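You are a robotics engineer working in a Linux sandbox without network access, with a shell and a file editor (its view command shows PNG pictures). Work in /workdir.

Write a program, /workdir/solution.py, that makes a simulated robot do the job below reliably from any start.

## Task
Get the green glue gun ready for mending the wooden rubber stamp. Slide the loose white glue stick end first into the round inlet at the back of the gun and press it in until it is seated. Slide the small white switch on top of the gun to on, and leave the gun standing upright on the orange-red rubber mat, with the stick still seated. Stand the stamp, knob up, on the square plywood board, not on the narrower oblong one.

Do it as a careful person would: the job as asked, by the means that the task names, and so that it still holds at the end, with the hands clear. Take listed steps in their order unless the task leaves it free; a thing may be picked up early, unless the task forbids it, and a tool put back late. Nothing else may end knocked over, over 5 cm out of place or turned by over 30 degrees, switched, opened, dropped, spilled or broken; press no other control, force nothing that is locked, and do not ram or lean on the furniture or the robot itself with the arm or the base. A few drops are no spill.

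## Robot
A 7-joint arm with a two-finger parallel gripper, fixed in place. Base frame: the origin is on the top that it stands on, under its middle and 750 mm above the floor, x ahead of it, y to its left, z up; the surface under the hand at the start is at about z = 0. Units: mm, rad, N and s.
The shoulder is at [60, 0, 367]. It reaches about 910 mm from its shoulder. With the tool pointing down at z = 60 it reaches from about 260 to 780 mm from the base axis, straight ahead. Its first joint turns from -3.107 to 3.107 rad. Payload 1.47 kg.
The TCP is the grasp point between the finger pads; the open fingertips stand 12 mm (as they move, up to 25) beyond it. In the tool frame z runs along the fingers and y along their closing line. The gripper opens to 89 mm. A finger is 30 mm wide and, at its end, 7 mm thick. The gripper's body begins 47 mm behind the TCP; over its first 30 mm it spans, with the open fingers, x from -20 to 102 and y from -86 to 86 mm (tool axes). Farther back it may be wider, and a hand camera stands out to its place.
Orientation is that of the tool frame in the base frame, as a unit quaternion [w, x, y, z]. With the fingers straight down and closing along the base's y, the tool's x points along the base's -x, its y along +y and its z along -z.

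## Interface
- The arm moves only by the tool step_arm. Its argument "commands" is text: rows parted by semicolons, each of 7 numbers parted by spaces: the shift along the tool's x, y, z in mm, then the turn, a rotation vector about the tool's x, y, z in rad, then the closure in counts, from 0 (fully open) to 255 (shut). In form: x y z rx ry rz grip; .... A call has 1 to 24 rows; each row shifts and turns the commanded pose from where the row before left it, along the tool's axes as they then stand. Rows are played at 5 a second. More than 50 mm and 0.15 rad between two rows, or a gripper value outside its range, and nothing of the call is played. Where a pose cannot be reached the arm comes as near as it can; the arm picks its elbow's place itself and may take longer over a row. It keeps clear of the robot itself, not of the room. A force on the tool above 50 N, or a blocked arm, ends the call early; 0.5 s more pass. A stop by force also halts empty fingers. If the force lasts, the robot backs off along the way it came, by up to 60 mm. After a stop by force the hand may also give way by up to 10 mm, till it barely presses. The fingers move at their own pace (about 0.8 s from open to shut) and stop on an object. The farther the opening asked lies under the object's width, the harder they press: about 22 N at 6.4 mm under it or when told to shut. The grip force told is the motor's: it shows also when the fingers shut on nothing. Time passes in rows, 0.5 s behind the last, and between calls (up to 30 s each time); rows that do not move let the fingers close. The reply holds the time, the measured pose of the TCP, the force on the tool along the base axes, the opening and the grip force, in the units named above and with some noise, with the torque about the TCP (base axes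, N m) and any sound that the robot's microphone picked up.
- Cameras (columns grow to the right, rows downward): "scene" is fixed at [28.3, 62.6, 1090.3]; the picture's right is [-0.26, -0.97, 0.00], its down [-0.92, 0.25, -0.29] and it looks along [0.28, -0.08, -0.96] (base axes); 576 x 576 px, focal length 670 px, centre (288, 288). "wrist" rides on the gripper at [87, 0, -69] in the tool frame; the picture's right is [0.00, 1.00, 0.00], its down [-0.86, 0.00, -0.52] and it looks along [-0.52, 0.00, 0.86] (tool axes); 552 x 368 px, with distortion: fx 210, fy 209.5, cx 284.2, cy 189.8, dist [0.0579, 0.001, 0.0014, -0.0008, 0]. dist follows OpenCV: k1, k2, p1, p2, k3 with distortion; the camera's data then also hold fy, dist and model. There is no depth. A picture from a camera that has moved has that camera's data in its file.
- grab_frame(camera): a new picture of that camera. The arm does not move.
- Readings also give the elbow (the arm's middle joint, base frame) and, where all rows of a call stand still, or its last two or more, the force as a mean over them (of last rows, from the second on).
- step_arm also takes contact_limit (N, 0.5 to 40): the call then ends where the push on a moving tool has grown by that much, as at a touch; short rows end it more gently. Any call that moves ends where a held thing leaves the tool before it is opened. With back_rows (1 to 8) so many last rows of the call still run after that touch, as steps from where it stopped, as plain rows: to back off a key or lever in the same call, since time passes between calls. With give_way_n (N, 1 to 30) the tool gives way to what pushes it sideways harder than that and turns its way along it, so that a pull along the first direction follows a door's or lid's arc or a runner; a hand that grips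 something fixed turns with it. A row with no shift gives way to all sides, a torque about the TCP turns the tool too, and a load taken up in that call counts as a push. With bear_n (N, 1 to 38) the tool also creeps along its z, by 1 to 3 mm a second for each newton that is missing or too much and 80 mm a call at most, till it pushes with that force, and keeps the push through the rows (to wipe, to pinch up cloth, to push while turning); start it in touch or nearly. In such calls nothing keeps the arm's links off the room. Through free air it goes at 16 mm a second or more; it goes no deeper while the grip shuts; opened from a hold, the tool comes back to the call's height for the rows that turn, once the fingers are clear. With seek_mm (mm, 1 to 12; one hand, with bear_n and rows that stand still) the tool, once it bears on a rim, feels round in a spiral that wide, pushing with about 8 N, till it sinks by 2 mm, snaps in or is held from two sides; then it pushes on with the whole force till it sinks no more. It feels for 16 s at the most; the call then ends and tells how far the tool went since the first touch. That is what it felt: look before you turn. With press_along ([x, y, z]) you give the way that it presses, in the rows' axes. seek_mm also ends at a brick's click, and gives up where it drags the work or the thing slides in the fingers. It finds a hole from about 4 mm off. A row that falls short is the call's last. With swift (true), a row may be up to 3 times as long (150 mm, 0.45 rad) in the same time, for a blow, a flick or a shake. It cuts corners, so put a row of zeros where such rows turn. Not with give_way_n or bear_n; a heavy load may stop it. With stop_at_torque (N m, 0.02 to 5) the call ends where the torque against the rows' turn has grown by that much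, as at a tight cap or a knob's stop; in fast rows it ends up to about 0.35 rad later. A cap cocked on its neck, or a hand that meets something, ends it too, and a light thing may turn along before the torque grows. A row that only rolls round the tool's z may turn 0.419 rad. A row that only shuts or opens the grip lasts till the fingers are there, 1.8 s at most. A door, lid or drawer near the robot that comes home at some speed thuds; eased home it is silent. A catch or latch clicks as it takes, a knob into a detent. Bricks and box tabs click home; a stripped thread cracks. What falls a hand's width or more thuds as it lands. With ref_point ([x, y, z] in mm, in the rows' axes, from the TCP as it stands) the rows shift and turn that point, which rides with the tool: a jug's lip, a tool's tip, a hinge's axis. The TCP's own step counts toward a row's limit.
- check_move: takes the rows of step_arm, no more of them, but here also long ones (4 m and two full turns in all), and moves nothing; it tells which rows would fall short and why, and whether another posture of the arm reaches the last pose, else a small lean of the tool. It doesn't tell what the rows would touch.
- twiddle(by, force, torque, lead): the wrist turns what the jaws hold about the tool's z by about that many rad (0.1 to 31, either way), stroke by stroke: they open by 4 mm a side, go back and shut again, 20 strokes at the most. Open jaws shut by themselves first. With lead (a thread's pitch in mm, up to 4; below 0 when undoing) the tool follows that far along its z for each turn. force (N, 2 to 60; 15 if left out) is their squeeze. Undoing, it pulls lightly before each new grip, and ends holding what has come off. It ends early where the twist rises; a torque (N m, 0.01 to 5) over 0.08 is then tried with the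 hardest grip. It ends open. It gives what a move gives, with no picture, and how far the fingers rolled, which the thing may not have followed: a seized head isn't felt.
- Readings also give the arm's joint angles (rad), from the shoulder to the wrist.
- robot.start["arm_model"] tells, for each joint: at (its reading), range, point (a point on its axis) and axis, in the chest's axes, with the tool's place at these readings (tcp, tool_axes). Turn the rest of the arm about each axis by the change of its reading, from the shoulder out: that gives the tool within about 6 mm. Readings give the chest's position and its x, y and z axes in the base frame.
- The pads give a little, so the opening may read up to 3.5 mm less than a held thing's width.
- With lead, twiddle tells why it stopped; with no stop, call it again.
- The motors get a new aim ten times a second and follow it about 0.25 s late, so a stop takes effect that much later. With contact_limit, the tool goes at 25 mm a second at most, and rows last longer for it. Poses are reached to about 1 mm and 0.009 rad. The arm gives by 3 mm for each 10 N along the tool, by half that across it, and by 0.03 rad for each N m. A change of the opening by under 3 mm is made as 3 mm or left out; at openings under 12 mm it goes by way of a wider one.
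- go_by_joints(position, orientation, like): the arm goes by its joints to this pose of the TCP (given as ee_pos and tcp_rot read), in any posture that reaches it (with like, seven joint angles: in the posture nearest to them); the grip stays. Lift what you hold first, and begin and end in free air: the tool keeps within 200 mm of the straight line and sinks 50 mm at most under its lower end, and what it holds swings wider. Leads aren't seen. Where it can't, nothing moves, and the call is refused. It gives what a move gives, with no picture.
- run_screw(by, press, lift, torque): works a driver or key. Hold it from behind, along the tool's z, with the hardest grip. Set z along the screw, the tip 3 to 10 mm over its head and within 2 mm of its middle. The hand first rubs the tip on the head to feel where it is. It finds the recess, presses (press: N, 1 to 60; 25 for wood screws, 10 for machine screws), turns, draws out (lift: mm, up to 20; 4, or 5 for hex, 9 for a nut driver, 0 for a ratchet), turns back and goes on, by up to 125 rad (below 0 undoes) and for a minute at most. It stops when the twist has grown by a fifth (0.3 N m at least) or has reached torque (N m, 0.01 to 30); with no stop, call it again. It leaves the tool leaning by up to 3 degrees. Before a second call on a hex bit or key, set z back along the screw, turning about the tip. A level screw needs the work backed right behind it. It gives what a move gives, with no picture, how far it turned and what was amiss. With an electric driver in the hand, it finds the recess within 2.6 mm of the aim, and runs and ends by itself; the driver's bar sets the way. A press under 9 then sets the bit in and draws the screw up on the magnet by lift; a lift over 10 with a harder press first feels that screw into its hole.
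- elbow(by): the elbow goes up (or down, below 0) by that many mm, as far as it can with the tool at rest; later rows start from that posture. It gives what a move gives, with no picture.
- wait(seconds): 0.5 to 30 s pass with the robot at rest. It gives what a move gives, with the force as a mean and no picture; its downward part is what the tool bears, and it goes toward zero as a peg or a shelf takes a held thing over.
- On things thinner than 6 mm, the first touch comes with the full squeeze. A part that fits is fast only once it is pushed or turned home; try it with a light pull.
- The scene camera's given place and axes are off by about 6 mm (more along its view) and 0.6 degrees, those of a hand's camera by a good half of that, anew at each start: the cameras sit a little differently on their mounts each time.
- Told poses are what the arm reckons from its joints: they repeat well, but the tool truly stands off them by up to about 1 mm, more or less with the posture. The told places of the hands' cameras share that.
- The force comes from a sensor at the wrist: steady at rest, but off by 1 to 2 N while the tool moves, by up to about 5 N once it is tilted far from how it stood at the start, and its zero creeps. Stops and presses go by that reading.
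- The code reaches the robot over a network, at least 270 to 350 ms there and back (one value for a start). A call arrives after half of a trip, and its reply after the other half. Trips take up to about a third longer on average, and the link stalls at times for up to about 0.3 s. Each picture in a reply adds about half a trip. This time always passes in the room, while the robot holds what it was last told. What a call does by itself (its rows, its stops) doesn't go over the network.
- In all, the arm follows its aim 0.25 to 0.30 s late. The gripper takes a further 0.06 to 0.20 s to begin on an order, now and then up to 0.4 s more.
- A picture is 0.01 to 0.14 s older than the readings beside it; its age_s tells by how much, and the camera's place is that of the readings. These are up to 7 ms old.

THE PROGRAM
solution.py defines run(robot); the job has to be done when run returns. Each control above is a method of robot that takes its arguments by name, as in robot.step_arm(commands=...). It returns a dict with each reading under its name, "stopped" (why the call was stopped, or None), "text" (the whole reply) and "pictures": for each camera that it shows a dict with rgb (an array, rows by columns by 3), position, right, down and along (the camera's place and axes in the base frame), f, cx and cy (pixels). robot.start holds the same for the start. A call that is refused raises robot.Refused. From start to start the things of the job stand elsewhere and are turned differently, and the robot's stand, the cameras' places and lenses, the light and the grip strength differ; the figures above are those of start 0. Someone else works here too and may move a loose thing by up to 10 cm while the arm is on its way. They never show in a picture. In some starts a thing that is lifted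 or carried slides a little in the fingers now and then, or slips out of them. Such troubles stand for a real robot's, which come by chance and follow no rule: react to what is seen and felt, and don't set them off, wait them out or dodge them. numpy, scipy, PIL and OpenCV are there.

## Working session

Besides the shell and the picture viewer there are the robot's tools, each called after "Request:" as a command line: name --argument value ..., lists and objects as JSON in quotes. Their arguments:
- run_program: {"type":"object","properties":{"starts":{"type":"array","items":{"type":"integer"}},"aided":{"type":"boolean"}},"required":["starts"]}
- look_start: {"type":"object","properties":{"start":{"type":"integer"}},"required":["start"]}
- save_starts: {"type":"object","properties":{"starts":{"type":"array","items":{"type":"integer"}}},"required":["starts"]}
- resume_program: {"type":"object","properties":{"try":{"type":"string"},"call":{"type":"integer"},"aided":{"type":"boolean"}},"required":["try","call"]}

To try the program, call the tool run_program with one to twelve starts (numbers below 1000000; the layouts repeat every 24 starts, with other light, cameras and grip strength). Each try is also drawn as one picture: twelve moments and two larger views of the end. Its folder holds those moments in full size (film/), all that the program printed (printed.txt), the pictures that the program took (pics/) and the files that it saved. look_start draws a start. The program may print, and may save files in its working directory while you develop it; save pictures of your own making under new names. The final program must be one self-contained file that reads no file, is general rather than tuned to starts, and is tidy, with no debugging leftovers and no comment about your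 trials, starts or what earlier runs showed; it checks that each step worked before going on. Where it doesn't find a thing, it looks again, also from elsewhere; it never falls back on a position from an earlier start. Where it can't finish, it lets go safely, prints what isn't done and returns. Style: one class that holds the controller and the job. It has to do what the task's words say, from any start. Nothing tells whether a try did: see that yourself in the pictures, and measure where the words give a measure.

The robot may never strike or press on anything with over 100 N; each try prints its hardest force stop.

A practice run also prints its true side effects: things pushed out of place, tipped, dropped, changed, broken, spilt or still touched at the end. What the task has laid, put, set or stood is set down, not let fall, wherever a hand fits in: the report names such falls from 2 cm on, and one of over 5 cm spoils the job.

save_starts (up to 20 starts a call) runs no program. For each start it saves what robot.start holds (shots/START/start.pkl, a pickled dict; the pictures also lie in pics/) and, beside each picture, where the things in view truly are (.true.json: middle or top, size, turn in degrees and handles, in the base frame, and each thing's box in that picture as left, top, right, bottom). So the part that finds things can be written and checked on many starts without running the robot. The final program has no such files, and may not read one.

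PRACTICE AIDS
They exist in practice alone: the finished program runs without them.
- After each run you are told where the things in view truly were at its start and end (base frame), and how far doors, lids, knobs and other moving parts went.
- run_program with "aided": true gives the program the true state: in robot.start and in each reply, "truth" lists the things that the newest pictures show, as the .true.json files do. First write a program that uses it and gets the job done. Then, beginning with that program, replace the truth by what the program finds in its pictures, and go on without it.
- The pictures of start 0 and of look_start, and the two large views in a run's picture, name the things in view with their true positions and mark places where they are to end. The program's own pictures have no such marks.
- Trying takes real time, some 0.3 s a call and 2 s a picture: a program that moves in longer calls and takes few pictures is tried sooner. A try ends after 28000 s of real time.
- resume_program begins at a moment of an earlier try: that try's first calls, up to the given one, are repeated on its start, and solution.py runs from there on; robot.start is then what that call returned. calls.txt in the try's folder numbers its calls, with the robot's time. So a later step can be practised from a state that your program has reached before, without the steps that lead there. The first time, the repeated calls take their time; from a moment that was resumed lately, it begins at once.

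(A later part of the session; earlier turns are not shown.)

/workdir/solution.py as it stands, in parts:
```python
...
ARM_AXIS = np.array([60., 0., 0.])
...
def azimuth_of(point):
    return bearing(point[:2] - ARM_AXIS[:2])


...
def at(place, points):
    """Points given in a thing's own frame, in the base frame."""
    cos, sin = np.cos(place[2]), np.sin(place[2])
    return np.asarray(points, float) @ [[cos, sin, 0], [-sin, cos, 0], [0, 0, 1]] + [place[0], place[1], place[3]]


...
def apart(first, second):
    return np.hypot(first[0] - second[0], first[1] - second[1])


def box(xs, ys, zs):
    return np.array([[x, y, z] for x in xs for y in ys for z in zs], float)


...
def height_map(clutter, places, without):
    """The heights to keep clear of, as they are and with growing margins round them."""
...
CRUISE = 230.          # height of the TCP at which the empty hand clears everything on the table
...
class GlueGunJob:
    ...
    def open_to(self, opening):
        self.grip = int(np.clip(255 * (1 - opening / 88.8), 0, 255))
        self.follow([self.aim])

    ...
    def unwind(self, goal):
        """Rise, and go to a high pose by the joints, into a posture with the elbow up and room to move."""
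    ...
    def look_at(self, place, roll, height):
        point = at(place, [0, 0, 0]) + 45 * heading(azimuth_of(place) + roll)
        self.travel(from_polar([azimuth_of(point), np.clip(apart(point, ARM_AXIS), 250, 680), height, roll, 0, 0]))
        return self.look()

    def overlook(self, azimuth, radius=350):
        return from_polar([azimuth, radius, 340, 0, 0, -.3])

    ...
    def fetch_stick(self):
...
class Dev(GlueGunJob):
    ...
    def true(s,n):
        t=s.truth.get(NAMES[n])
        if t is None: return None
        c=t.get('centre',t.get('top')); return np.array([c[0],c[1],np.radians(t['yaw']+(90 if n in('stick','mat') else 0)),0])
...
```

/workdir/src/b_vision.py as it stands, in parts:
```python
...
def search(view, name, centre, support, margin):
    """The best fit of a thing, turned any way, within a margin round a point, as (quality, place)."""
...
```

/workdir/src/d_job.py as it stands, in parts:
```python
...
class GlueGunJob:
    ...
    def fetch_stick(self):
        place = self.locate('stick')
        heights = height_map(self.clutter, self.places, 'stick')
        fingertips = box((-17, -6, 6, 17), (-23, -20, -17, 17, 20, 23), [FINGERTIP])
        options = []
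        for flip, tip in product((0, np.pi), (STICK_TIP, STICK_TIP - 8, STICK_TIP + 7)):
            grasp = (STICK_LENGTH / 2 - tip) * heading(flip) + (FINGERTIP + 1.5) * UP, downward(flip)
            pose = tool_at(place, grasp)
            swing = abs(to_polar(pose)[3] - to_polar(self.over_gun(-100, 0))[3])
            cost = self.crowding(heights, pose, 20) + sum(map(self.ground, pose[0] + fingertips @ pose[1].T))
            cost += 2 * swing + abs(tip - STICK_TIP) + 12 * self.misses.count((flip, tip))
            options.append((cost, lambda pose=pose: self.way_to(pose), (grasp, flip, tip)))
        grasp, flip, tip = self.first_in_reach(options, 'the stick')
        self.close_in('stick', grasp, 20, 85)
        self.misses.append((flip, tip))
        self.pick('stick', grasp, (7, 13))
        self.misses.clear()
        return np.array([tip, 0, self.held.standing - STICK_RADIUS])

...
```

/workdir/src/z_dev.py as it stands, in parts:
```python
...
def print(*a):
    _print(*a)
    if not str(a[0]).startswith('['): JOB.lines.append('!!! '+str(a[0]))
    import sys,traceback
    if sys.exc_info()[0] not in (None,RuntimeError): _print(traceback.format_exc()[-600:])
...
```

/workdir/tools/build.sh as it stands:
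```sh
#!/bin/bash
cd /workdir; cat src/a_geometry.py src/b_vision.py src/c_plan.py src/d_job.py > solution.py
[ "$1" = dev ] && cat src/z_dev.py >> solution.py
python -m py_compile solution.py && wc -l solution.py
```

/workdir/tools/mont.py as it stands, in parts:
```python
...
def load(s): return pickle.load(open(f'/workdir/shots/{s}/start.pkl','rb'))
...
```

View /workdir/tmp/f.png

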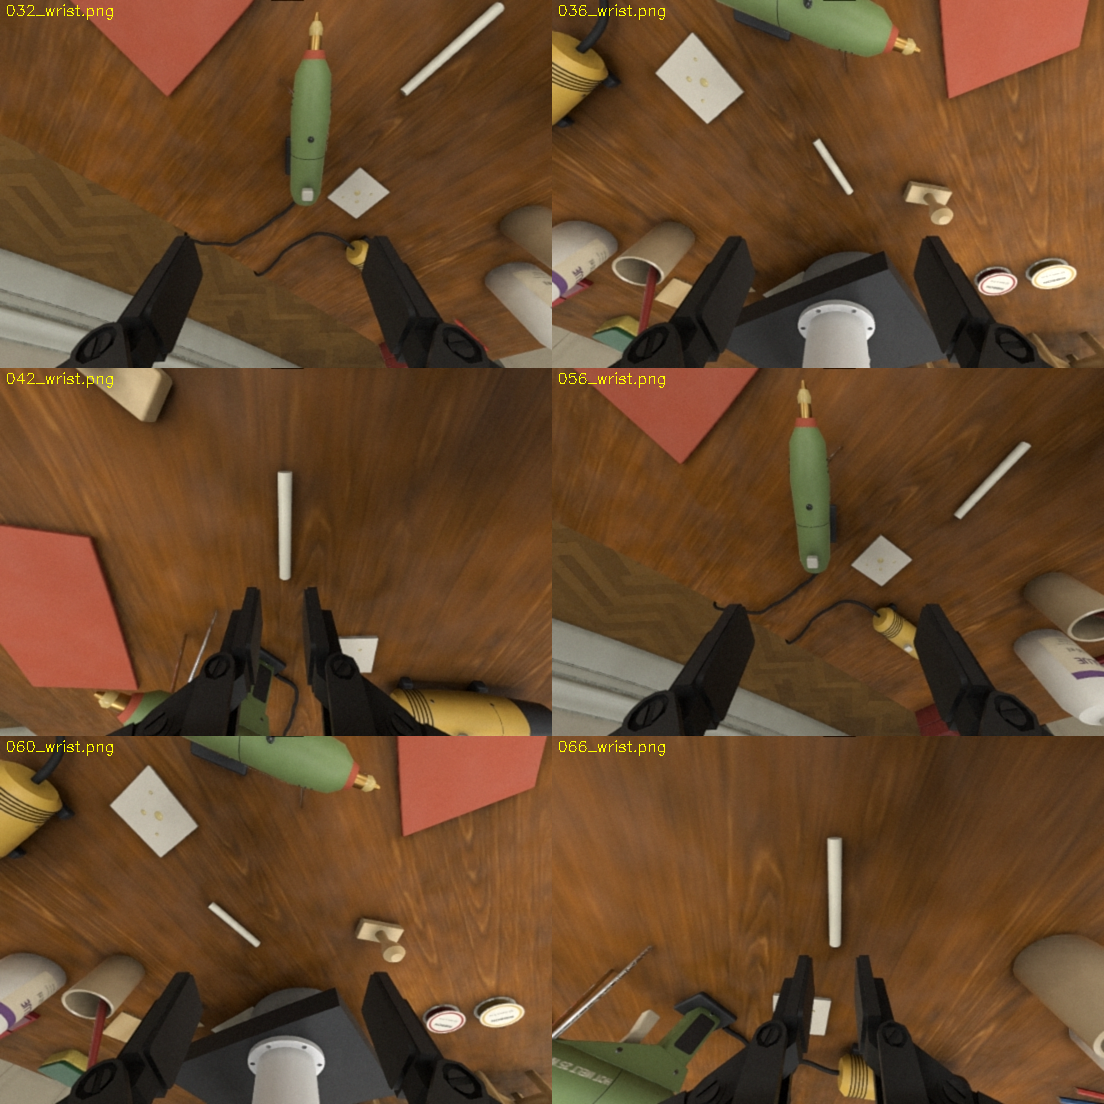

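```bash
cd /workdir; cat tools/mkresume.py; sed -n 60,100p src/z_dev.py | cut -c1-200; python3 - <<'EOF'
import glob,pickle,numpy as np,re
seen={}
for d in sorted(glob.glob('runs/0[1-9]*_start*')):
    try: t=open(d+'/dev.txt').read()
    except: continue
    if not re.search(r'missed the stick|stick is no longer|stick True q=\S+ shift \d\d|stick False',t): continue
    try: L=pickle.load(open(d+'/log.pkl','rb'))
    except: continue
    P=[e['truth']['hot melt stick'] for e in L if 'hot melt stick' in e['truth']]
    P=[(p['centre'],p['yaw']) for p in P if p['centre'][2]<8]
    if P and np.hypot(*np.subtract(P[0][0],P[-1][0])[:2])>20: seen[d.split('start')[1]]=(P[0],P[-1])
for k,(a,b) in seen.items(): print(k,np.round(a[0][:2]),a[1],'->',np.round(b[0][:2]),b[1],np.round(np.subtract(b[0],a[0])[:2]))
EOF
sed -n 45,75p runs/039_start25/calls.txt | paste - - -
```

```text
exec(open("/workdir/tools/vis.py").read())
d,k=sys.argv[1],int(sys.argv[2]); e=list(logs(d))[k]; c,_=pickle.load(open(f'/workdir/runs/{d}/clutter.pkl','rb'))
D=dict(offset=e['offset'],places=e['places'],clutter=c,tones={'wrist':list(e['tones']),'scene':[]},todo=sys.argv[3].split(','))
if len(sys.argv)>4: D.update(eval(sys.argv[4]))
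pickle.dump(D,open('/workdir/tmp/resume.pkl','wb'))
        s.say('state length',length,'true',tl,'switch',travel,'true',T.get('glue gun switch',{}).get('now'),'tilt',T.get(NAMES['gun'],{}).get('tilt')); return length,travel
    def see_stamp(s):
        ok=super().see_stamp(); t=s.truth.get(NAMES['stamp'],{}); q=[round(float(refine(develop(e['pic'],e['pose'][1]@s.offset,list(e['tones']),s.places['board']),s.posture,s.places['stamp'])[0]),2) f
        s.say(f'  see_stamp #{len(s.log)-1}',ok,s.posture,q,s.places['stamp'],t.get('centre'),t.get('tilt'),loud=not ok or s.posture in FALLS); return ok
def _stage(name):
    def f(s,*a,**k):
        s.stage=name; s.say('>',name); return getattr(GlueGunJob,name)(s,*a,**k)
    setattr(Dev,name,f)
for _n in ('insert_stick','press_stick','wipe_switch','push_switch','move_gun','stand_stamp','right_stamp','recover'): _stage(_n)
def _unw(s,g): s.say('  unwind',np.array(s.reply['joint angles'])); GlueGunJob.unwind(s,g)
Dev.unwind=_unw
_trace=trace_cord
def trace_cord(views,gun):
    a,w=_trace(views,gun); JOB.say('  cord anchor',a,'winding',float(np.degrees(w))); return a,w
_sih=stick_in_hand
def stick_in_hand(*a):
    r=_sih(*a); JOB.say(f'    hold q={r[0]:.2f}',r[1]); return r
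_print=print
def print(*a):
    _print(*a)
    if not str(a[0]).startswith('['): JOB.lines.append('!!! '+str(a[0]))
    import sys,traceback
    if sys.exc_info()[0] not in (None,RuntimeError): _print(traceback.format_exc()[-600:])
def run(robot):
    global JOB
    job=JOB=Dev(robot)
    try: RESUME(job) if robot.start['time']>0 else job.run()
    finally:
        job.say('real',time.time()-job.t0)
        open('dev.txt','w').write('\n'.join(job.lines)+'\n'); pickle.dump(job.log,open('log.pkl','wb')); pickle.dump((job.clutter,job.path),open('clutter.pkl','wb'))
def RESUME(job):
    import os
    L=pickle.load(open('/workdir/tmp/resume.pkl','rb'))
    for k,v in L.items(): setattr(job,k,v)
    job.grip=int(np.clip(255*(1-job.reply['opening']/88.8),0,255))
    for n in job.todo: job.attempt(getattr(job,n),7)
    job.recover(); print(job.done)
2 [283.  42.] -135.0 -> [310. 112.] 45.0 [27. 70.]
6 [ 177. -205.] -135.0 -> [ 237. -264.] -135.0 [ 60. -59.]
7 [ 270. -120.] -90.0 -> [278. -65.] 101.0 [ 8. 55.]
10 [318.  78.] -135.0 -> [296.   6.] -129.0 [-22. -72.]
26 [283.  42.] -135.0 -> [286. 101.] -135.0 [ 3. 59.]
44 [ 270. -120.] -90.0 -> [ 298. -194.] -101.0 [ 28. -74.]
29 [ 177. -205.] -135.0 -> [ 210. -277.] -135.0 [ 33. -72.]
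34 [318.  78.] -135.0 -> [318.  26.] -132.0 [  0. -52.]
25 [220. 280.] -90.0 -> [127. 282.] -90.0 [-93.   2.]
45 71.1 s step_arm	46 72.8 s step_arm	47 73.3 s grab_frame
48 73.9 s check_move	49 77.8 s step_arm	50 78.2 s grab_frame
51 78.9 s check_move	52 79.4 s check_move	53 79.7 s check_move
54 80.0 s check_move	55 80.4 s check_move	56 80.8 s check_move
57 81.2 s check_move	58 82.7 s step_arm	59 84.3 s go_by_joints
60 84.7 s check_move	61 88.8 s step_arm	62 90.1 s step_arm
63 90.5 s grab_frame	64 91.1 s check_move	65 94.6 s step_arm
66 95.0 s grab_frame	67 95.6 s check_move	68 96.0 s check_move
69 96.3 s check_move	70 96.8 s check_move	71 97.1 s check_move
72 97.5 s check_move	73 97.9 s check_move	74 99.2 s step_arm
75 100.6 s go_by_joints		
```

```bash
cd /workdir; python3 - <<'EOF'
import glob,json,collections
S=collections.defaultdict(set)
for f in glob.glob('shots/*/**/*.true.json',recursive=True):
    n=int(f.split('/')[1]); J=json.load(open(f)); T=J if isinstance(J,list) else J.get('things',J)
    for t in T:
        if isinstance(t,dict) and t.get('name')=='hot melt stick': S[(round(t['centre'][0]),round(t['centre'][1]),round(t['yaw']))].add(n%24)
for k,v in S.items(): print(k,sorted(v))
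EOF
cat > tools/dev_reach.py <<'EOF'
class Done(Exception): pass
class Probe(GlueGunJob):
    def look(s,camera='wrist'): return None
    def locate(s,n):
        s.look_at(s.places[n],0,CRUISE); s.why=[]; return s.places[n]
    def reachable(s,path):
        rows = s.rows(path[::-(len(path) // 16 + 1)][::-1], 1000, 3.)
        r=s.robot.check_move(commands='; '.join(text for text, _ in rows))
        if r.get('would fall short') and hasattr(s,'why'): s.why.append(f'{len(rows)} rows: '+r['text'].replace('\n',' | ')[:420])
        return not r.get('would fall short')
    def close_in(s,*a): raise Done(str(np.round(a[1][0]))+str(np.round(a[1][1][:,2],2)))
def run(robot):
    j=Probe(robot); out=open('probe.txt','w')
    for x,y,yaw in ((247,7,45),(177,-205,45),(270,-120,0),(220,280,0),(170,280,0),(283,42,45)):
        for a in np.arange(0,360,45):
            p=np.array([x+90*np.cos(np.radians(a)),y+90*np.sin(np.radians(a)),np.radians(yaw),0])
            pts=at(p,box((-50,0,50),[0],[0]))
            if ((abs(pts[:,0])<160)&(pts[:,1]>-154)&(pts[:,1]<237)).any() or apart(p,ARM_AXIS)>310: continue
            j.places={'stick':p,'gun':np.array([450,-250 if y<0 else 50,2.5,0])}
            j.unwind(j.overlook(azimuth_of(p)))
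            try: j.fetch_stick()
            except Exception as e: print(np.round(p[:2]),yaw,round(apart(p,ARM_AXIS)),len(j.why),e); out.write(f'{np.round(p[:2])} {yaw} {e}\n'+''.join('    '+w+'\n' for w in j.why))
EOF
tools/build.sh; cat tools/dev_reach.py >> solution.py
```

```text
(280, -220, 180) [3]
(270, -120, -90) [7, 9, 12, 15, 17, 20, 21]
(283, 42, -135) [2, 23]
(177, -205, -135) [5, 6, 8]
(220, 280, -90) [1, 11]
(247, 7, -135) [13]
(170, 280, -90) [14, 19]
(318, 78, -135) [0, 4, 10, 16, 18]
(354, 42, -135) [22]
1189 solution.py
```

Request:
run_program --starts '[25]' --aided true

```text
start 25: the program ran to its end; ended at 145 s after 154 calls; force stops 0; side effects: none; picture: runs/040_start25/film.png
truly, at the start (base frame, mm): hot melt stick middle [220.0, 280.0, 5.0], turned -90.0 degrees; glue gun inlet top [420.0, 196.0, 95.0], turned -26.0 degrees; glue gun switch middle [455.0, 185.0, 117.0], slid to 0.0 (shut 0.0, open 9.0); rubber stamp middle [84.0, 427.0, 38.0], turned -9.0 degrees; plywood coaster blank middle [256.0, 376.0, 3.0], turned -151.0 degrees; glue gun middle [402.0, 201.0, 56.0], turned 162.0 degrees; iron rest top [350.0, -36.0, 6.0], turned -152.0 degrees; flat paste brush middle [224.0, 600.0, 87.0], turned 90.0 degrees
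truly, at the end (base frame, mm): hot melt stick middle [220.0, 280.0, 5.0], turned -90.0 degrees; glue gun inlet top [420.0, 196.0, 95.0], turned -26.0 degrees; glue gun switch middle [455.0, 185.0, 117.0], slid to 0.0 (shut 0.0, open 9.0); rubber stamp middle [84.0, 427.0, 38.0], turned -9.0 degrees; plywood coaster blank middle [256.0, 376.0, 3.0], turned -151.0 degrees; glue gun middle [402.0, 201.0, 56.0], turned 162.0 degrees; iron rest top [350.0, -36.0, 6.0], turned -152.0 degrees; silicone iron rest middle [350.0, -36.0, 3.0], turned -152.0 degrees; glue gun trigger middle [413.0, 198.0, 56.0], slid to -0.0 (shut 0.0, open 13.0); glue drip tile middle [400.0, 362.0, 3.0], turned 94.0 degrees
truly, parts that move: glue gun switch slides from 0 (shut) to 9 (open) mm: 0 at the start, 0 to 0 on the way, 0 at the end; dryer switch slides from 0 (shut) to 9 (open) mm: 0 at the start, 0 to 0 on the way, 0 at the end; glue pump slides from 0 (shut) to 13 (open) mm: -0 at the start, -0 to -0 on the way, -0 at the end; glue gun trigger slides from 0 (shut) to 13 (open) mm: -0 at the start, -0 to -0 on the way, -0 at the end
[337.   7.] 45 277 0 [15. -0. 26.][ 0.  0. -1.]
[311.  71.] 45 260 0 [ 7. -0. 26.][ 0.  0. -1.]
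[247.  97.] 45 211 0 [15. -0. 26.][ 0.  0. -1.]
[247. -83.] 45 205 0 [15. -0. 26.][ 0.  0. -1.]
[311. -57.] 45 257 0 [-15.   0.  26.][ 0.  0. -1.]
[ 267. -205.] 45 291 0 [-15.   0.  26.][ 0.  0. -1.]
[ 241. -141.] 45 229 0 [-15.   0.  26.][ 0.  0. -1.]
[  87. -205.] 45 207 2 [-15.   0.  26.][ 0.  0. -1.]
[ 113. -269.] 45 274 0 [-15.   0.  26.][ 0.  0. -1.]
[334. -56.] 0 279 0 [-15.   0.  26.][ 0.  0. -1.]
[270. -30.] 0 212 0 [15. -0. 26.][ 0.  0. -1.]
[ 206. -184.] 0 235 0 [-15.   0.  26.][ 0.  0. -1.]
[ 270. -210.] 0 297 0 [-15.   0.  26.][ 0.  0. -1.]
[130. 280.] 0 289 2 [22. -0. 26.][ 0.  0. -1.]
[220. 190.] 0 248 0 [-15.   0.  26.][ 0.  0. -1.]
[ 80. 280.] 0 281 6 the stick is out of reach
[234. 216.] 0 277 0 [-15.   0.  26.][ 0.  0. -1.]
[347. 106.] 45 305 0 [-15.   0.  26.][ 0.  0. -1.]
[283. 132.] 45 259 0 [-15.   0.  26.][ 0.  0. -1.]
[219. 106.] 45 191 0 [-7.  0. 26.][ 0.  0. -1.]
[219. -22.] 45 161 6 the stick is out of reach
[283. -48.] 45 228 0 [-15.   0.  26.][ 0.  0. -1.]
[347. -22.] 45 287 0 [15. -0. 26.][ 0.  0. -1.]
```

```bash
cd /workdir; grep -B1 "^    " runs/040_start25/probe.txt | cut -c1-460
```

```text
[  87. -205.] 45 [-15.   0.  26.][ 0.  0. -1.]
    12 rows: would fall short: row 10, 11, 12 (row 10: the arm would meet the robot's body; short by 39.0 mm and 0.0 rad; another posture of the arm reaches the last pose)
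    12 rows: would fall short: row 9, 10, 11, 12 (row 9: the arm would meet the robot's body; short by 15.0 mm and 0.0 rad; no clear posture reaches the last pose from here; it does with the tool turned by [0.0, 0.262, 0.0] rad about the base axes)
--
[130. 280.] 0 [22. -0. 26.][ 0.  0. -1.]
    10 rows: would fall short: row 10 (row 10: the arm would meet the robot's body; short by 42.0 mm and 0.0 rad; no clear posture reaches the last pose from here; it does with the tool turned by [-0.262, 0.0, 0.0] rad about the base axes)
    15 rows: would fall short: row 15 (row 15: the arm would meet the robot's body; short by 41.0 mm and 0.0 rad; no clear posture reaches the last pose from here; it does with the tool turned by [-0.262, 0.0, 0.0] rad about the base axes)
--
[ 80. 280.] 0 the stick is out of reach
    9 rows: would fall short: row 9 (row 9: the arm would meet the robot's body; short by 42.0 mm and 0.0 rad; no clear posture reaches the last pose from here; it does with the tool turned by [-0.262, 0.0, 0.0] rad about the base axes)
    9 rows: would fall short: row 9 (row 9: the arm would meet the robot's body; short by 42.0 mm and 0.0 rad; no clear posture reaches the last pose from here; it does with the tool turned by [-0.262, 0.0, 0.0] rad about the base axes)
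    9 rows: would fall short: row 9 (row 9: the arm would meet the robot's body; short by 42.0 mm and 0.0 rad; no clear posture reaches the last pose from here; it does with the tool turned by [-0.262, 0.0, 0.0] rad about the base axes)
    9 rows: would fall short: row 9 (row 9: the arm would meet the robot's body; short by 42.0 mm and 0.0 rad; no clear posture reaches the last pose from here; it does with the tool turned by [-0.262, 0.0, 0.0] rad about the base axes)
    9 rows: would fall short: row 9 (row 9: the arm would meet the robot's body; short by 42.0 mm and 0.0 rad; no clear posture reaches the last pose from here; it does with the tool turned by [-0.262, 0.0, 0.0] rad about the base axes)
    9 rows: would fall short: row 9 (row 9: the arm would meet the robot's body; short by 42.0 mm and 0.0 rad; no clear posture reaches the last pose from here; it does with the tool turned by [-0.262, 0.0, 0.0] rad about the base axes)
--
[219. -22.] 45 the stick is out of reach
    13 rows: would fall short: row 10, 11, 12, 13 (row 10: joint 2, 4 at its end (1 is at the shoulder); short by 22.0 mm and 0.0 rad; another posture of the arm reaches the last pose)
    13 rows: would fall short: row 10, 11, 12, 13 (row 10: joint 2, 4 at its end (1 is at the shoulder); short by 31.0 mm and 0.0 rad; another posture of the arm reaches the last pose)
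    13 rows: would fall short: row 10, 11, 12, 13 (row 10: joint 2, 4 at its end (1 is at the shoulder); short by 38.0 mm and 0.0 rad; another posture of the arm reaches the last pose)
    12 rows: would fall short: row 11, 12 (row 11: the arm would meet the robot's body; short by 41.0 mm and 0.0 rad; another posture of the arm reaches the last pose)
    12 rows: would fall short: row 11, 12 (row 11: joint 4, 7 at its end (1 is at the shoulder); short by 41.0 mm and 0.0 rad; another posture of the arm reaches the last pose)
    12 rows: would fall short: row 11, 12 (row 11: joint 4, 7 at its end (1 is at the shoulder); short by 51.0 mm and 0.0 rad; another posture of the arm reaches the last pose)
```

```bash
cd /workdir; python3 - <<'EOF'
s=open('tools/dev_reach.py').read()
s=s.replace("s.look_at(s.places[n],0,CRUISE); s.why=[]","s.look_at(s.places[n],0,CRUISE); s.open_to(20); s.why=[]")
s=s[:s.index("    for x,y,yaw in")]+'''    for x,y,yaw in product((80,130,170),(250,265,280,295),(0,)):
            p=np.array([x,y,np.radians(yaw),0])
            j.places={'stick':p,'gun':np.array([450,-250 if y<0 else 50,2.5,0])}
            j.unwind(j.overlook(azimuth_of(p)))
            try: j.fetch_stick()
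            except Exception as e: print(np.round(p[:2]),yaw,round(apart(p,ARM_AXIS)),len(j.why),e); out.write(f'{np.round(p[:2])} {yaw} {e}\\n'+''.join('    '+w+'\\n' for w in j.why))
'''
open('tools/dev_reach2.py','w').write(s)
EOF
tools/build.sh; cat tools/dev_reach2.py >> solution.py
```

```text
1189 solution.py
```

Request:
run_program --starts '[25]' --aided true

```text
start 25: the program ran to its end; ended at 89 s after 104 calls; force stops 0; side effects: none; picture: runs/041_start25/film.png
truly, at the start (base frame, mm): hot melt stick middle [220.0, 280.0, 5.0], turned -90.0 degrees; glue gun inlet top [420.0, 196.0, 95.0], turned -26.0 degrees; glue gun switch middle [455.0, 185.0, 117.0], slid to 0.0 (shut 0.0, open 9.0); rubber stamp middle [84.0, 427.0, 38.0], turned -9.0 degrees; plywood coaster blank middle [256.0, 376.0, 3.0], turned -151.0 degrees; glue gun middle [402.0, 201.0, 56.0], turned 162.0 degrees; iron rest top [350.0, -36.0, 6.0], turned -152.0 degrees; flat paste brush middle [224.0, 600.0, 87.0], turned 90.0 degrees
truly, at the end (base frame, mm): hot melt stick middle [220.0, 280.0, 5.0], turned -90.0 degrees; glue gun inlet top [420.0, 196.0, 95.0], turned -26.0 degrees; glue gun switch middle [455.0, 185.0, 117.0], slid to 0.0 (shut 0.0, open 9.0); rubber stamp middle [84.0, 427.0, 38.0], turned -9.0 degrees; plywood coaster blank middle [256.0, 376.0, 3.0], turned -151.0 degrees; glue gun middle [402.0, 201.0, 56.0], turned 162.0 degrees; iron rest top [350.0, -36.0, 6.0], turned -152.0 degrees; flat paste brush middle [224.0, 600.0, 87.0], turned 90.0 degrees; glue drip tile middle [400.0, 362.0, 3.0], turned 94.0 degrees; glue gun trigger middle [413.0, 198.0, 56.0], slid to -0.0 (shut 0.0, open 13.0); brush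 pot middle [250.0, 600.0, 40.0], turned 90.0 degrees; blank gift card middle [-1.0, 520.0, 0.0], its own corners [[46.0, 462.0, 0.0], [28.0, 588.0, 0.0], [-47.0, 577.0, 0.0], [-29.0, 451.0, 0.0]], 100% lying open; dryer switch middle [470.0, 495.0, 58.0], slid to 0.0 (shut 0.0, open 9.0); plywood offcut middle [100.0, 615.0, 2.0], turned 176.0 degrees; craft dryer middle [470.0, 520.0, 27.0], turned 90.0 degrees; glue pump middle [306.0, 730.0, 166.0], slid to -0.0 (shut 0.0, open 13.0)
truly, parts that move: glue gun switch slides from 0 (shut) to 9 (open) mm: 0 at the start, 0 to 0 on the way, 0 at the end; dryer switch slides from 0 (shut) to 9 (open) mm: 0 at the start, 0 to 0 on the way, 0 at the end; glue pump slides from 0 (shut) to 13 (open) mm: -0 at the start, -0 to -0 on the way, -0 at the end; glue gun trigger slides from 0 (shut) to 13 (open) mm: -0 at the start, -0 to -0 on the way, -0 at the end
[ 80. 250.] 0 251 6 the stick is out of reach
[ 80. 265.] 0 266 6 the stick is out of reach
[ 80. 280.] 0 281 0 [15. -0. 26.][ 0.  0. -1.]
[ 80. 295.] 0 296 0 [15. -0. 26.][ 0.  0. -1.]
[130. 250.] 0 260 6 the stick is out of reach
[130. 265.] 0 274 6 the stick is out of reach
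[130. 280.] 0 289 0 [15. -0. 26.][ 0.  0. -1.]
[130. 295.] 0 303 0 [15. -0. 26.][ 0.  0. -1.]
[170. 250.] 0 273 0 [15. -0. 26.][ 0.  0. -1.]
[170. 265.] 0 287 0 [15. -0. 26.][ 0.  0. -1.]
[170. 280.] 0 301 0 [15. -0. 26.][ 0.  0. -1.]
[170. 295.] 0 315 0 [15. -0. 26.][ 0.  0. -1.]
```

```bash
cd /workdir; python3 - <<'EOF'
p='src/d_job.py'
s=open(p).read()
s=s.replace("""        place = self.locate('stick')
        heights = height_map(self.clutter, self.places, 'stick')
""","""        place = self.locate('stick')
        self.open_to(20)    # the reach is checked for the hand as wide as it stands
        heights = height_map(self.clutter, self.places, 'stick')
""")
open(p,'w').write(s)
EOF
tools/build.sh; awk 'length>120' solution.py; cp solution.py tmp/solution_v2.py
```

```text
1190 solution.py
```

Request:
run_program --starts '[112,113,114,115,116,117,118,119,120,121,122,123]' --aided false

```text
start 112: the program ran to its end; ended at 582 s after 431 calls; force stops 0; side effects: none; picture: runs/042_start112/film.png
truly, at the start (base frame, mm): hot melt stick middle [318.0, 78.0, 5.0], turned -135.0 degrees; glue gun inlet top [429.0, -96.0, 95.0], turned 159.0 degrees; glue gun switch middle [394.0, -84.0, 117.0], slid to 0.0 (shut 0.0, open 9.0); rubber stamp middle [197.0, 218.0, 38.0], turned 21.0 degrees; plywood coaster blank middle [378.0, 153.0, 3.0], turned 116.0 degrees; glue gun middle [447.0, -102.0, 56.0], turned -19.0 degrees; iron rest top [197.0, -196.0, 6.0], turned -162.0 degrees
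truly, at the end (base frame, mm): hot melt stick middle [187.0, -168.0, 108.0], turned -157.0 degrees; glue gun inlet top [204.0, -216.0, 106.0], turned -90.0 degrees; glue gun switch middle [195.0, -192.0, 129.0], slid to 9.0 (shut 0.0, open 9.0); rubber stamp middle [378.0, 154.0, 43.0], turned -11.0 degrees; plywood coaster blank middle [378.0, 153.0, 3.0], turned 116.0 degrees; glue gun middle [210.0, -231.0, 66.0], turned -71.0 degrees; flat paste brush middle [547.0, 301.0, 87.0], turned 45.0 degrees; brush pot middle [566.0, 283.0, 40.0], turned 45.0 degrees; glue drip tile middle [503.0, 8.0, 3.0], turned 49.0 degrees; dryer switch middle [647.0, 53.0, 58.0], slid to 0.0 (shut 0.0, open 9.0); blank gift card middle [332.0, 403.0, 0.0], its own corners [[324.0, 329.0, 0.0], [400.0, 431.0, 0.0], [340.0, 477.0, 0.0], [263.0, 375.0, 0.0]], 100% lying open; plywood offcut middle [470.0, 399.0, 2.0], turned 131.0 degrees; craft dryer middle [665.0, 71.0, 27.0], turned 45.0 degrees
truly, parts that move: glue gun switch slides from 0 (shut) to 9 (open) mm: 0 at the start, 0 to 9 on the way, 9 at the end; glue gun trigger slides from 0 (shut) to 13 (open) mm: -0 at the start, -0 to -0 on the way, -0 at the end; dryer switch slides from 0 (shut) to 9 (open) mm: 0 at the start, 0 to 0 on the way, 0 at the end
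Setback: the gun has slid in the fingers.
Setback: the arm stopped short: out of reach.
Setback: the arm stopped short: out of reach.
Setback: the arm stopped short: out of reach.
Setback: the arm stopped short: out of reach.
Setback: the arm stopped short: out of reach.
Setback: the arm stopped short: out of reach.
Setback: the arm stopped short: out of reach.
Setback: the arm stopped short: out of reach.
Setback: the arm stopped short: out of reach.
Setback: the arm stopped short: out of reach.
Setback: the fingers met something behind the switch.
Setback: the arm stopped short: out of reach.
Setback: the arm stopped short: out of reach.
Setback: the arm stopped short: out of reach.
Not done: seat the glue stick.

start 113: the program ran to its end; ended at 290 s after 203 calls; force stops 0; side effects: none; picture: runs/042_start113/film.png
truly, at the start (base frame, mm): hot melt stick middle [270.0, -120.0, 5.0], turned -90.0 degrees; glue gun inlet top [371.0, -286.0, 95.0], turned -12.0 degrees; glue gun switch middle [407.0, -292.0, 117.0], slid to 0.0 (shut 0.0, open 9.0); rubber stamp middle [205.0, -187.0, 38.0], turned -70.0 degrees; plywood coaster blank middle [302.0, 67.0, 3.0], turned -21.0 degrees; glue gun middle [352.0, -283.0, 56.0], turned 170.0 degrees; iron rest top [367.0, -451.0, 6.0], turned -93.0 degrees
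truly, at the end (base frame, mm): hot melt stick middle [435.0, -456.0, 100.0], turned 86.0 degrees; glue gun inlet top [385.0, -453.0, 101.0], turned 17.0 degrees; glue gun switch middle [412.0, -455.0, 123.0], slid to 9.0 (shut 0.0, open 9.0); rubber stamp middle [301.0, 66.0, 43.0], turned -3.0 degrees; plywood coaster blank middle [302.0, 67.0, 3.0], turned -21.0 degrees; glue gun middle [366.0, -452.0, 62.0], turned 177.0 degrees; iron rest top [367.0, -451.0, 6.0], turned -93.0 degrees; silicone iron rest middle [367.0, -451.0, 3.0], turned -93.0 degrees; glue drip tile middle [450.0, -38.0, 3.0], turned 94.0 degrees
truly, parts that move: glue gun switch slides from 0 (shut) to 9 (open) mm: 0 at the start, 0 to 9 on the way, 9 at the end; dryer switch slides from 0 (shut) to 9 (open) mm: 0 at the start, 0 to 0 on the way, 0 at the end; glue pump slides from 0 (shut) to 13 (open) mm: -0 at the start, -0 to -0 on the way, -0 at the end; glue gun trigger slides from 0 (shut) to 13 (open) mm: -0 at the start, -0 to -0 on the way, -0 at the end
The job is done.

start 114: the program ran to its end; ended at 269 s after 206 calls; force stops 0; side effects: none; picture: runs/042_start114/film.png
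truly, at the start (base frame, mm): hot melt stick middle [318.0, 78.0, 5.0], turned -135.0 degrees; glue gun inlet top [324.0, -126.0, 95.0], turned 122.0 degrees; glue gun switch middle [304.0, -96.0, 117.0], slid to 0.0 (shut 0.0, open 9.0); rubber stamp middle [163.0, 437.0, 38.0], turned -9.0 degrees; plywood coaster blank middle [190.0, 277.0, 3.0], turned 21.0 degrees; glue gun middle [335.0, -141.0, 56.0], turned -56.0 degrees; iron rest top [204.0, -237.0, 6.0], turned 41.0 degrees; dryer switch middle [647.0, 53.0, 58.0], slid to 0.0 (shut 0.0, open 9.0); flat paste brush middle [547.0, 301.0, 87.0], turned 45.0 degrees
truly, at the end (base frame, mm): hot melt stick middle [248.0, -292.0, 100.0], turned 40.0 degrees; glue gun inlet top [216.0, -253.0, 101.0], turned -66.0 degrees; glue gun switch middle [234.0, -274.0, 123.0], slid to 9.0 (shut 0.0, open 9.0); rubber stamp middle [192.0, 276.0, 43.0], turned -22.0 degrees; plywood coaster blank middle [190.0, 277.0, 3.0], turned 21.0 degrees; glue gun middle [204.0, -239.0, 62.0], turned 130.0 degrees; silicone iron rest middle [204.0, -237.0, 3.0], turned 41.0 degrees
truly, parts that move: glue gun switch slides from 0 (shut) to 9 (open) mm: 0 at the start, 0 to 9 on the way, 9 at the end; dryer switch slides from 0 (shut) to 9 (open) mm: 0 at the start, 0 to 0 on the way, 0 at the end; glue gun trigger slides from 0 (shut) to 13 (open) mm: -0 at the start, -0 to -0 on the way, -0 at the end
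The job is done.

start 115: the program ran to its end; ended at 284 s after 220 calls; force stops 0; side effects: none; picture: runs/042_start115/film.png
truly, at the start (base frame, mm): hot melt stick middle [170.0, 280.0, 5.0], turned -90.0 degrees; glue gun inlet top [401.0, 165.0, 95.0], turned 152.0 degrees; glue gun switch middle [367.0, 176.0, 117.0], slid to 0.0 (shut 0.0, open 9.0); rubber stamp middle [204.0, 371.0, 38.0], turned 162.0 degrees; plywood coaster blank middle [307.0, 482.0, 3.0], turned -153.0 degrees; glue gun middle [420.0, 159.0, 56.0], turned -19.0 degrees; iron rest top [376.0, -46.0, 6.0], turned -132.0 degrees
truly, at the end (base frame, mm): hot melt stick middle [427.0, -91.0, 100.0], turned 47.0 degrees; glue gun inlet top [390.0, -57.0, 101.0], turned -43.0 degrees; glue gun switch middle [410.0, -76.0, 123.0], slid to 9.0 (shut 0.0, open 9.0); rubber stamp middle [307.0, 481.0, 43.0], turned 156.0 degrees; plywood coaster blank middle [307.0, 482.0, 3.0], turned -153.0 degrees; glue gun middle [376.0, -44.0, 62.0], turned 136.0 degrees; iron rest top [376.0, -46.0, 6.0], turned -132.0 degrees; silicone iron rest middle [376.0, -46.0, 3.0], turned -132.0 degrees
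truly, parts that move: glue gun switch slides from 0 (shut) to 9 (open) mm: 0 at the start, 0 to 9 on the way, 9 at the end; dryer switch slides from 0 (shut) to 9 (open) mm: 0 at the start, 0 to 0 on the way, 0 at the end; glue gun trigger slides from 0 (shut) to 13 (open) mm: -0 at the start, -0 to -0 on the way, -0 at the end; glue pump slides from 0 (shut) to 13 (open) mm: -0 at the start, -0 to -0 on the way, -0 at the end
The job is done.

start 116: the program ran to its end; ended at 284 s after 220 calls; force stops 0; side effects: none; picture: runs/042_start116/film.png
truly, at the start (base frame, mm): hot melt stick middle [270.0, -120.0, 5.0], turned -90.0 degrees; glue gun inlet top [522.0, -247.0, 95.0], turned -105.0 degrees; glue gun switch middle [517.0, -282.0, 117.0], slid to 0.0 (shut 0.0, open 9.0); rubber stamp middle [96.0, -198.0, 38.0], turned -142.0 degrees; plywood coaster blank middle [309.0, -5.0, 3.0], turned 30.0 degrees; glue gun middle [525.0, -228.0, 56.0], turned 81.0 degrees; iron rest top [249.0, -342.0, 6.0], turned -102.0 degrees; silicone iron rest middle [249.0, -342.0, 3.0], turned -102.0 degrees
truly, at the end (base frame, mm): hot melt stick middle [315.0, -357.0, 100.0], turned -101.0 degrees; glue gun inlet top [266.0, -346.0, 101.0], turned 1.0 degrees; glue gun switch middle [293.0, -351.0, 123.0], slid to 9.0 (shut 0.0, open 9.0); rubber stamp middle [308.0, -3.0, 43.0], turned -65.0 degrees; plywood coaster blank middle [309.0, -5.0, 3.0], turned 30.0 degrees; glue gun middle [248.0, -342.0, 62.0], turned 168.0 degrees; iron rest top [249.0, -342.0, 6.0], turned -102.0 degrees; silicone iron rest middle [249.0, -342.0, 3.0], turned -102.0 degrees
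truly, parts that move: glue gun switch slides from 0 (shut) to 9 (open) mm: 0 at the start, 0 to 9 on the way, 9 at the end; glue gun trigger slides from 0 (shut) to 13 (open) mm: -0 at the start, -0 to -0 on the way, -0 at the end; dryer switch slides from 0 (shut) to 9 (open) mm: 0 at the start, 0 to 0 on the way, 0 at the end; glue pump slides from 0 (shut) to 13 (open) mm: -0 at the start, -0 to -0 on the way, -0 at the end
The job is done.

start 117: the program ran to its end; ended at 316 s after 235 calls; force stops 0; side effects: none; picture: runs/042_start117/film.png
truly, at the start (base frame, mm): hot melt stick middle [270.0, -120.0, 5.0], turned -90.0 degrees; glue gun inlet top [423.0, -212.0, 95.0], turned -169.0 degrees; glue gun switch middle [388.0, -220.0, 117.0], slid to 0.0 (shut 0.0, open 9.0); rubber stamp middle [0.0, -197.0, 38.0], turned 69.0 degrees; plywood coaster blank middle [312.0, 22.0, 3.0], turned -140.0 degrees; glue gun middle [441.0, -207.0, 56.0], turned 13.0 degrees; iron rest top [364.0, -441.0, 6.0], turned 117.0 degrees; glue pump middle [356.0, 330.0, 166.0], slid to -0.0 (shut 0.0, open 13.0); flat paste brush middle [274.0, 200.0, 87.0], turned 90.0 degrees; dryer switch middle [520.0, 95.0, 58.0], slid to 0.0 (shut 0.0, open 9.0)
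truly, at the end (base frame, mm): hot melt stick middle [426.0, -415.0, 100.0], turned -63.0 degrees; glue gun inlet top [380.0, -437.0, 101.0], turned -9.0 degrees; glue gun switch middle [404.0, -425.0, 123.0], slid to 9.0 (shut 0.0, open 9.0); rubber stamp middle [311.0, 19.0, 43.0], turned 180.0 degrees; plywood coaster blank middle [312.0, 22.0, 3.0], turned -140.0 degrees; glue gun middle [363.0, -445.0, 62.0], turned -153.0 degrees; iron rest top [364.0, -441.0, 6.0], turned 117.0 degrees; silicone iron rest middle [364.0, -441.0, 3.0], turned 117.0 degrees; glue drip tile middle [450.0, -38.0, 3.0], turned 94.0 degrees
truly, parts that move: glue gun switch slides from 0 (shut) to 9 (open) mm: 0 at the start, 0 to 9 on the way, 9 at the end; glue pump slides from 0 (shut) to 13 (open) mm: -0 at the start, -0 to -0 on the way, -0 at the end; dryer switch slides from 0 (shut) to 9 (open) mm: 0 at the start, 0 to 0 on the way, 0 at the end; glue gun trigger slides from 0 (shut) to 13 (open) mm: -0 at the start, -0 to -0 on the way, -0 at the end
The job is done.

start 118: the program ran to its end; ended at 265 s after 200 calls; force stops 0; side effects: none; picture: runs/042_start118/film.png
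truly, at the start (base frame, mm): hot melt stick middle [354.0, 42.0, 5.0], turned -135.0 degrees; glue gun inlet top [372.0, -109.0, 95.0], turned -19.0 degrees; glue gun switch middle [406.0, -120.0, 117.0], slid to 0.0 (shut 0.0, open 9.0); rubber stamp middle [190.0, 47.0, 38.0], turned -26.0 degrees; plywood coaster blank middle [277.0, 165.0, 3.0], turned 61.0 degrees; glue gun middle [354.0, -103.0, 56.0], turned 162.0 degrees; iron rest top [226.0, -281.0, 6.0], turned -39.0 degrees; flat paste brush middle [583.0, 266.0, 87.0], turned 45.0 degrees; blank gift card middle [367.0, 368.0, 0.0], its own corners [[359.0, 294.0, 0.0], [436.0, 395.0, 0.0], [375.0, 441.0, 0.0], [299.0, 340.0, 0.0]], 100% lying open; brush pot middle [601.0, 247.0, 40.0], turned 45.0 degrees; plywood offcut middle [506.0, 364.0, 2.0], turned 131.0 degrees; glue pump middle [733.0, 299.0, 166.0], slid to -0.0 (shut 0.0, open 13.0); glue gun trigger middle [365.0, -107.0, 56.0], slid to -0.0 (shut 0.0, open 13.0)
truly, at the end (base frame, mm): hot melt stick middle [280.0, -237.0, 100.0], turned -53.0 degrees; glue gun inlet top [240.0, -266.0, 101.0], turned 35.0 degrees; glue gun switch middle [261.0, -250.0, 123.0], slid to 9.0 (shut 0.0, open 9.0); rubber stamp middle [276.0, 164.0, 43.0], turned -9.0 degrees; plywood coaster blank middle [277.0, 165.0, 3.0], turned 61.0 degrees; glue gun middle [224.0, -277.0, 62.0], turned -144.0 degrees; iron rest top [226.0, -281.0, 6.0], turned -39.0 degrees; silicone iron rest middle [226.0, -281.0, 3.0], turned -39.0 degrees
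truly, parts that move: glue gun switch slides from 0 (shut) to 9 (open) mm: 0 at the start, 0 to 9 on the way, 9 at the end; glue pump slides from 0 (shut) to 13 (open) mm: -0 at the start, -0 to -0 on the way, -0 at the end; glue gun trigger slides from 0 (shut) to 13 (open) mm: -0 at the start, -0 to -0 on the way, -0 at the end; dryer switch slides from 0 (shut) to 9 (open) mm: 0 at the start, 0 to 0 on the way, 0 at the end
The job is done.

start 119: the program ran to its end; ended at 293 s after 218 calls; force stops 0; side effects: none; picture: runs/042_start119/film.png
truly, at the start (base frame, mm): hot melt stick middle [283.0, 42.0, 5.0], turned -135.0 degrees; glue gun inlet top [439.0, -196.0, 95.0], turned 111.0 degrees; glue gun switch middle [426.0, -162.0, 117.0], slid to 0.0 (shut 0.0, open 9.0); rubber stamp middle [218.0, 24.0, 38.0], turned 53.0 degrees; plywood coaster blank middle [373.0, 105.0, 3.0], turned -79.0 degrees; glue gun middle [446.0, -214.0, 56.0], turned -70.0 degrees; iron rest top [160.0, -272.0, 6.0], turned 36.0 degrees; silicone iron rest middle [160.0, -272.0, 3.0], turned 36.0 degrees; glue gun trigger middle [441.0, -203.0, 56.0], slid to -0.0 (shut 0.0, open 13.0)
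truly, at the end (base frame, mm): hot melt stick middle [203.0, -330.0, 100.0], turned 35.0 degrees; glue gun inlet top [173.0, -290.0, 101.0], turned -109.0 degrees; glue gun switch middle [188.0, -312.0, 123.0], slid to 9.0 (shut 0.0, open 9.0); rubber stamp middle [372.0, 104.0, 43.0], turned 64.0 degrees; plywood coaster blank middle [373.0, 105.0, 3.0], turned -79.0 degrees; glue gun middle [161.0, -274.0, 62.0], turned 126.0 degrees; silicone iron rest middle [160.0, -272.0, 3.0], turned 36.0 degrees
truly, parts that move: glue gun switch slides from 0 (shut) to 9 (open) mm: 0 at the start, 0 to 9 on the way, 9 at the end; glue gun trigger slides from 0 (shut) to 13 (open) mm: -0 at the start, -0 to -0 on the way, -0 at the end; dryer switch slides from 0 (shut) to 9 (open) mm: 0 at the start, 0 to 0 on the way, 0 at the end; glue pump slides from 0 (shut) to 13 (open) mm: -0 at the start, -0 to -0 on the way, -0 at the end
The job is done.

start 120: the program ran to its end; ended at 298 s after 203 calls; force stops 0; side effects: none; picture: runs/042_start120/film.png
truly, at the start (base frame, mm): hot melt stick middle [318.0, 78.0, 5.0], turned -135.0 degrees; glue gun inlet top [472.0, -164.0, 95.0], turned 120.0 degrees; glue gun switch middle [507.0, -173.0, 117.0], slid to 0.0 (shut 0.0, open 9.0); rubber stamp middle [154.0, 327.0, 38.0], turned 56.0 degrees; plywood coaster blank middle [479.0, 204.0, 3.0], turned 72.0 degrees; glue gun middle [454.0, -159.0, 56.0], turned 165.0 degrees; iron rest top [187.0, -189.0, 6.0], turned 43.0 degrees
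truly, at the end (base frame, mm): hot melt stick middle [261.0, -241.0, 100.0], turned 43.0 degrees; glue gun inlet top [226.0, -205.0, 101.0], turned -12.0 degrees; glue gun switch middle [245.0, -225.0, 123.0], slid to 9.0 (shut 0.0, open 9.0); rubber stamp middle [480.0, 208.0, 43.0], turned 7.0 degrees; plywood coaster blank middle [479.0, 204.0, 3.0], turned 72.0 degrees; glue gun middle [213.0, -192.0, 62.0], turned 133.0 degrees; silicone iron rest middle [187.0, -189.0, 3.0], turned 43.0 degrees
truly, parts that move: glue gun switch slides from 0 (shut) to 9 (open) mm: 0 at the start, 0 to 9 on the way, 9 at the end; dryer switch slides from 0 (shut) to 9 (open) mm: 0 at the start, 0 to 0 on the way, 0 at the end; glue gun trigger slides from 0 (shut) to 13 (open) mm: -0 at the start, -0 to -0 on the way, -0 at the end
The job is done.

start 121: the program ran to its end; ended at 475 s after 427 calls; force stops 0; side effects: none; picture: runs/042_start121/film.png
truly, at the start (base frame, mm): hot melt stick middle [220.0, 280.0, 5.0], turned -90.0 degrees; glue gun inlet top [420.0, 196.0, 95.0], turned -26.0 degrees; glue gun switch middle [455.0, 185.0, 117.0], slid to 0.0 (shut 0.0, open 9.0); rubber stamp middle [84.0, 427.0, 38.0], turned -9.0 degrees; plywood coaster blank middle [256.0, 376.0, 3.0], turned -151.0 degrees; glue gun middle [402.0, 201.0, 56.0], turned 162.0 degrees; iron rest top [350.0, -36.0, 6.0], turned -152.0 degrees; flat paste brush middle [224.0, 600.0, 87.0], turned 90.0 degrees; glue pump middle [306.0, 730.0, 166.0], slid to -0.0 (shut 0.0, open 13.0); brush pot middle [250.0, 600.0, 40.0], turned 90.0 degrees; dryer switch middle [470.0, 495.0, 58.0], slid to 0.0 (shut 0.0, open 9.0); glue drip tile middle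 [400.0, 362.0, 3.0], turned 94.0 degrees
truly, at the end (base frame, mm): hot melt stick middle [133.0, 244.0, 6.0], turned -90.0 degrees; glue gun inlet top [420.0, 196.0, 95.0], turned -26.0 degrees; glue gun switch middle [455.0, 185.0, 117.0], slid to 0.0 (shut 0.0, open 9.0); rubber stamp middle [257.0, 377.0, 43.0], turned -33.0 degrees; plywood coaster blank middle [256.0, 376.0, 3.0], turned -151.0 degrees; glue gun middle [402.0, 201.0, 56.0], turned 162.0 degrees; iron rest top [350.0, -36.0, 6.0], turned -152.0 degrees; glue drip tile middle [400.0, 362.0, 3.0], turned 94.0 degrees; flat paste brush middle [224.0, 600.0, 87.0], turned 90.0 degrees; dryer switch middle [470.0, 495.0, 58.0], slid to 0.0 (shut 0.0, open 9.0); brush pot middle [250.0, 600.0, 40.0], turned 90.0 degrees; craft dryer middle [470.0, 520.0, 27.0], turned 90.0 degrees
truly, parts that move: glue gun switch slides from 0 (shut) to 9 (open) mm: 0 at the start, 0 to 0 on the way, 0 at the end; glue pump slides from 0 (shut) to 13 (open) mm: -0 at the start, -0 to -0 on the way, -0 at the end; dryer switch slides from 0 (shut) to 9 (open) mm: 0 at the start, 0 to 0 on the way, 0 at the end; glue gun trigger slides from 0 (shut) to 13 (open) mm: -0 at the start, -0 to -0 on the way, -0 at the end
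Setback: the fingers have missed the stick.
Setback: the stick is out of reach.
Setback: the stick is out of reach.
Setback: the stick is out of reach.
Setback: the stick is out of reach.
Setback: the stick is out of reach.
Setback: the stick is out of reach.
Setback: the stick is out of reach.
Setback: the stick is out of reach.
Setback: the stick is out of reach.
Setback: the stick is out of reach.
Setback: the stick is out of reach.
Setback: the stick is out of reach.
Setback: the stick is out of reach.
Setback: the stick is out of reach.
Setback: the stick is out of reach.
Setback: the stick is out of reach.
Setback: the stick is out of reach.
Setback: the stick is out of reach.
Setback: the stick is out of reach.
Not done: seat the glue stick, switch the gun on, stand the gun on the mat.

start 122: the program ran to its end; ended at 293 s after 206 calls; force stops 0; side effects: none; picture: runs/042_start122/film.png
truly, at the start (base frame, mm): hot melt stick middle [283.0, 42.0, 5.0], turned -135.0 degrees; glue gun inlet top [391.0, -129.0, 95.0], turned 22.0 degrees; glue gun switch middle [425.0, -116.0, 117.0], slid to 0.0 (shut 0.0, open 9.0); rubber stamp middle [219.0, 246.0, 38.0], turned 1.0 degrees; plywood coaster blank middle [422.0, 149.0, 3.0], turned -93.0 degrees; glue gun middle [374.0, -137.0, 56.0], turned -159.0 degrees; iron rest top [112.0, -226.0, 6.0], turned 143.0 degrees
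truly, at the end (base frame, mm): hot melt stick middle [173.0, -191.0, 100.0], turned 121.0 degrees; glue gun inlet top [130.0, -217.0, 101.0], turned -16.0 degrees; glue gun switch middle [153.0, -203.0, 123.0], slid to 9.0 (shut 0.0, open 9.0); rubber stamp middle [421.0, 150.0, 43.0], turned -35.0 degrees; plywood coaster blank middle [422.0, 149.0, 3.0], turned -93.0 degrees; glue gun middle [114.0, -228.0, 62.0], turned -149.0 degrees; iron rest top [112.0, -226.0, 6.0], turned 143.0 degrees; glue gun trigger middle [124.0, -221.0, 62.0], slid to -0.0 (shut 0.0, open 13.0); silicone iron rest middle [112.0, -226.0, 3.0], turned 143.0 degrees
truly, parts that move: glue gun switch slides from 0 (shut) to 9 (open) mm: 0 at the start, 0 to 9 on the way, 9 at the end; glue gun trigger slides from 0 (shut) to 13 (open) mm: -0 at the start, -0 to -0 on the way, -0 at the end; dryer switch slides from 0 (shut) to 9 (open) mm: 0 at the start, 0 to 0 on the way, 0 at the end; glue pump slides from 0 (shut) to 13 (open) mm: -0 at the start, -0 to -0 on the way, -0 at the end
The job is done.

start 123: the program ran to its end; ended at 260 s after 193 calls; force stops 0; side effects: none; picture: runs/042_start123/film.png
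truly, at the start (base frame, mm): hot melt stick middle [280.0, -220.0, 5.0], turned 180.0 degrees; glue gun inlet top [150.0, -378.0, 95.0], turned 63.0 degrees; glue gun switch middle [118.0, -360.0, 117.0], slid to 0.0 (shut 0.0, open 9.0); rubber stamp middle [502.0, -142.0, 38.0], turned -26.0 degrees; plywood coaster blank middle [420.0, -252.0, 3.0], turned 52.0 degrees; glue gun middle [166.0, -387.0, 56.0], turned -29.0 degrees; iron rest top [-4.0, -220.0, 6.0], turned 98.0 degrees; flat paste brush middle [600.0, -224.0, 87.0], turned 0.0 degrees; glue pump middle [730.0, -306.0, 166.0], slid to -0.0 (shut 0.0, open 13.0); brush pot middle [600.0, -250.0, 40.0], turned 0.0 degrees; dryer switch middle [495.0, -470.0, 58.0], slid to 0.0 (shut 0.0, open 9.0)
truly, at the end (base frame, mm): hot melt stick middle [-69.0, -251.0, 100.0], turned -68.0 degrees; glue gun inlet top [-22.0, -232.0, 101.0], turned -103.0 degrees; glue gun switch middle [-47.0, -243.0, 123.0], slid to 9.0 (shut 0.0, open 9.0); rubber stamp middle [420.0, -254.0, 43.0], turned -44.0 degrees; plywood coaster blank middle [420.0, -252.0, 3.0], turned 52.0 degrees; glue gun middle [-5.0, -224.0, 62.0], turned 23.0 degrees; iron rest top [-4.0, -220.0, 6.0], turned 98.0 degrees; silicone iron rest middle [-4.0, -220.0, 3.0], turned 98.0 degrees
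truly, parts that move: glue gun switch slides from 0 (shut) to 9 (open) mm: 0 at the start, 0 to 9 on the way, 9 at the end; glue pump slides from 0 (shut) to 13 (open) mm: -0 at the start, -0 to -0 on the way, -0 at the end; dryer switch slides from 0 (shut) to 9 (open) mm: 0 at the start, 0 to 0 on the way, 0 at the end; glue gun trigger slides from 0 (shut) to 13 (open) mm: -0 at the start, -0 to -0 on the way, -0 at the end
The job is done.
```

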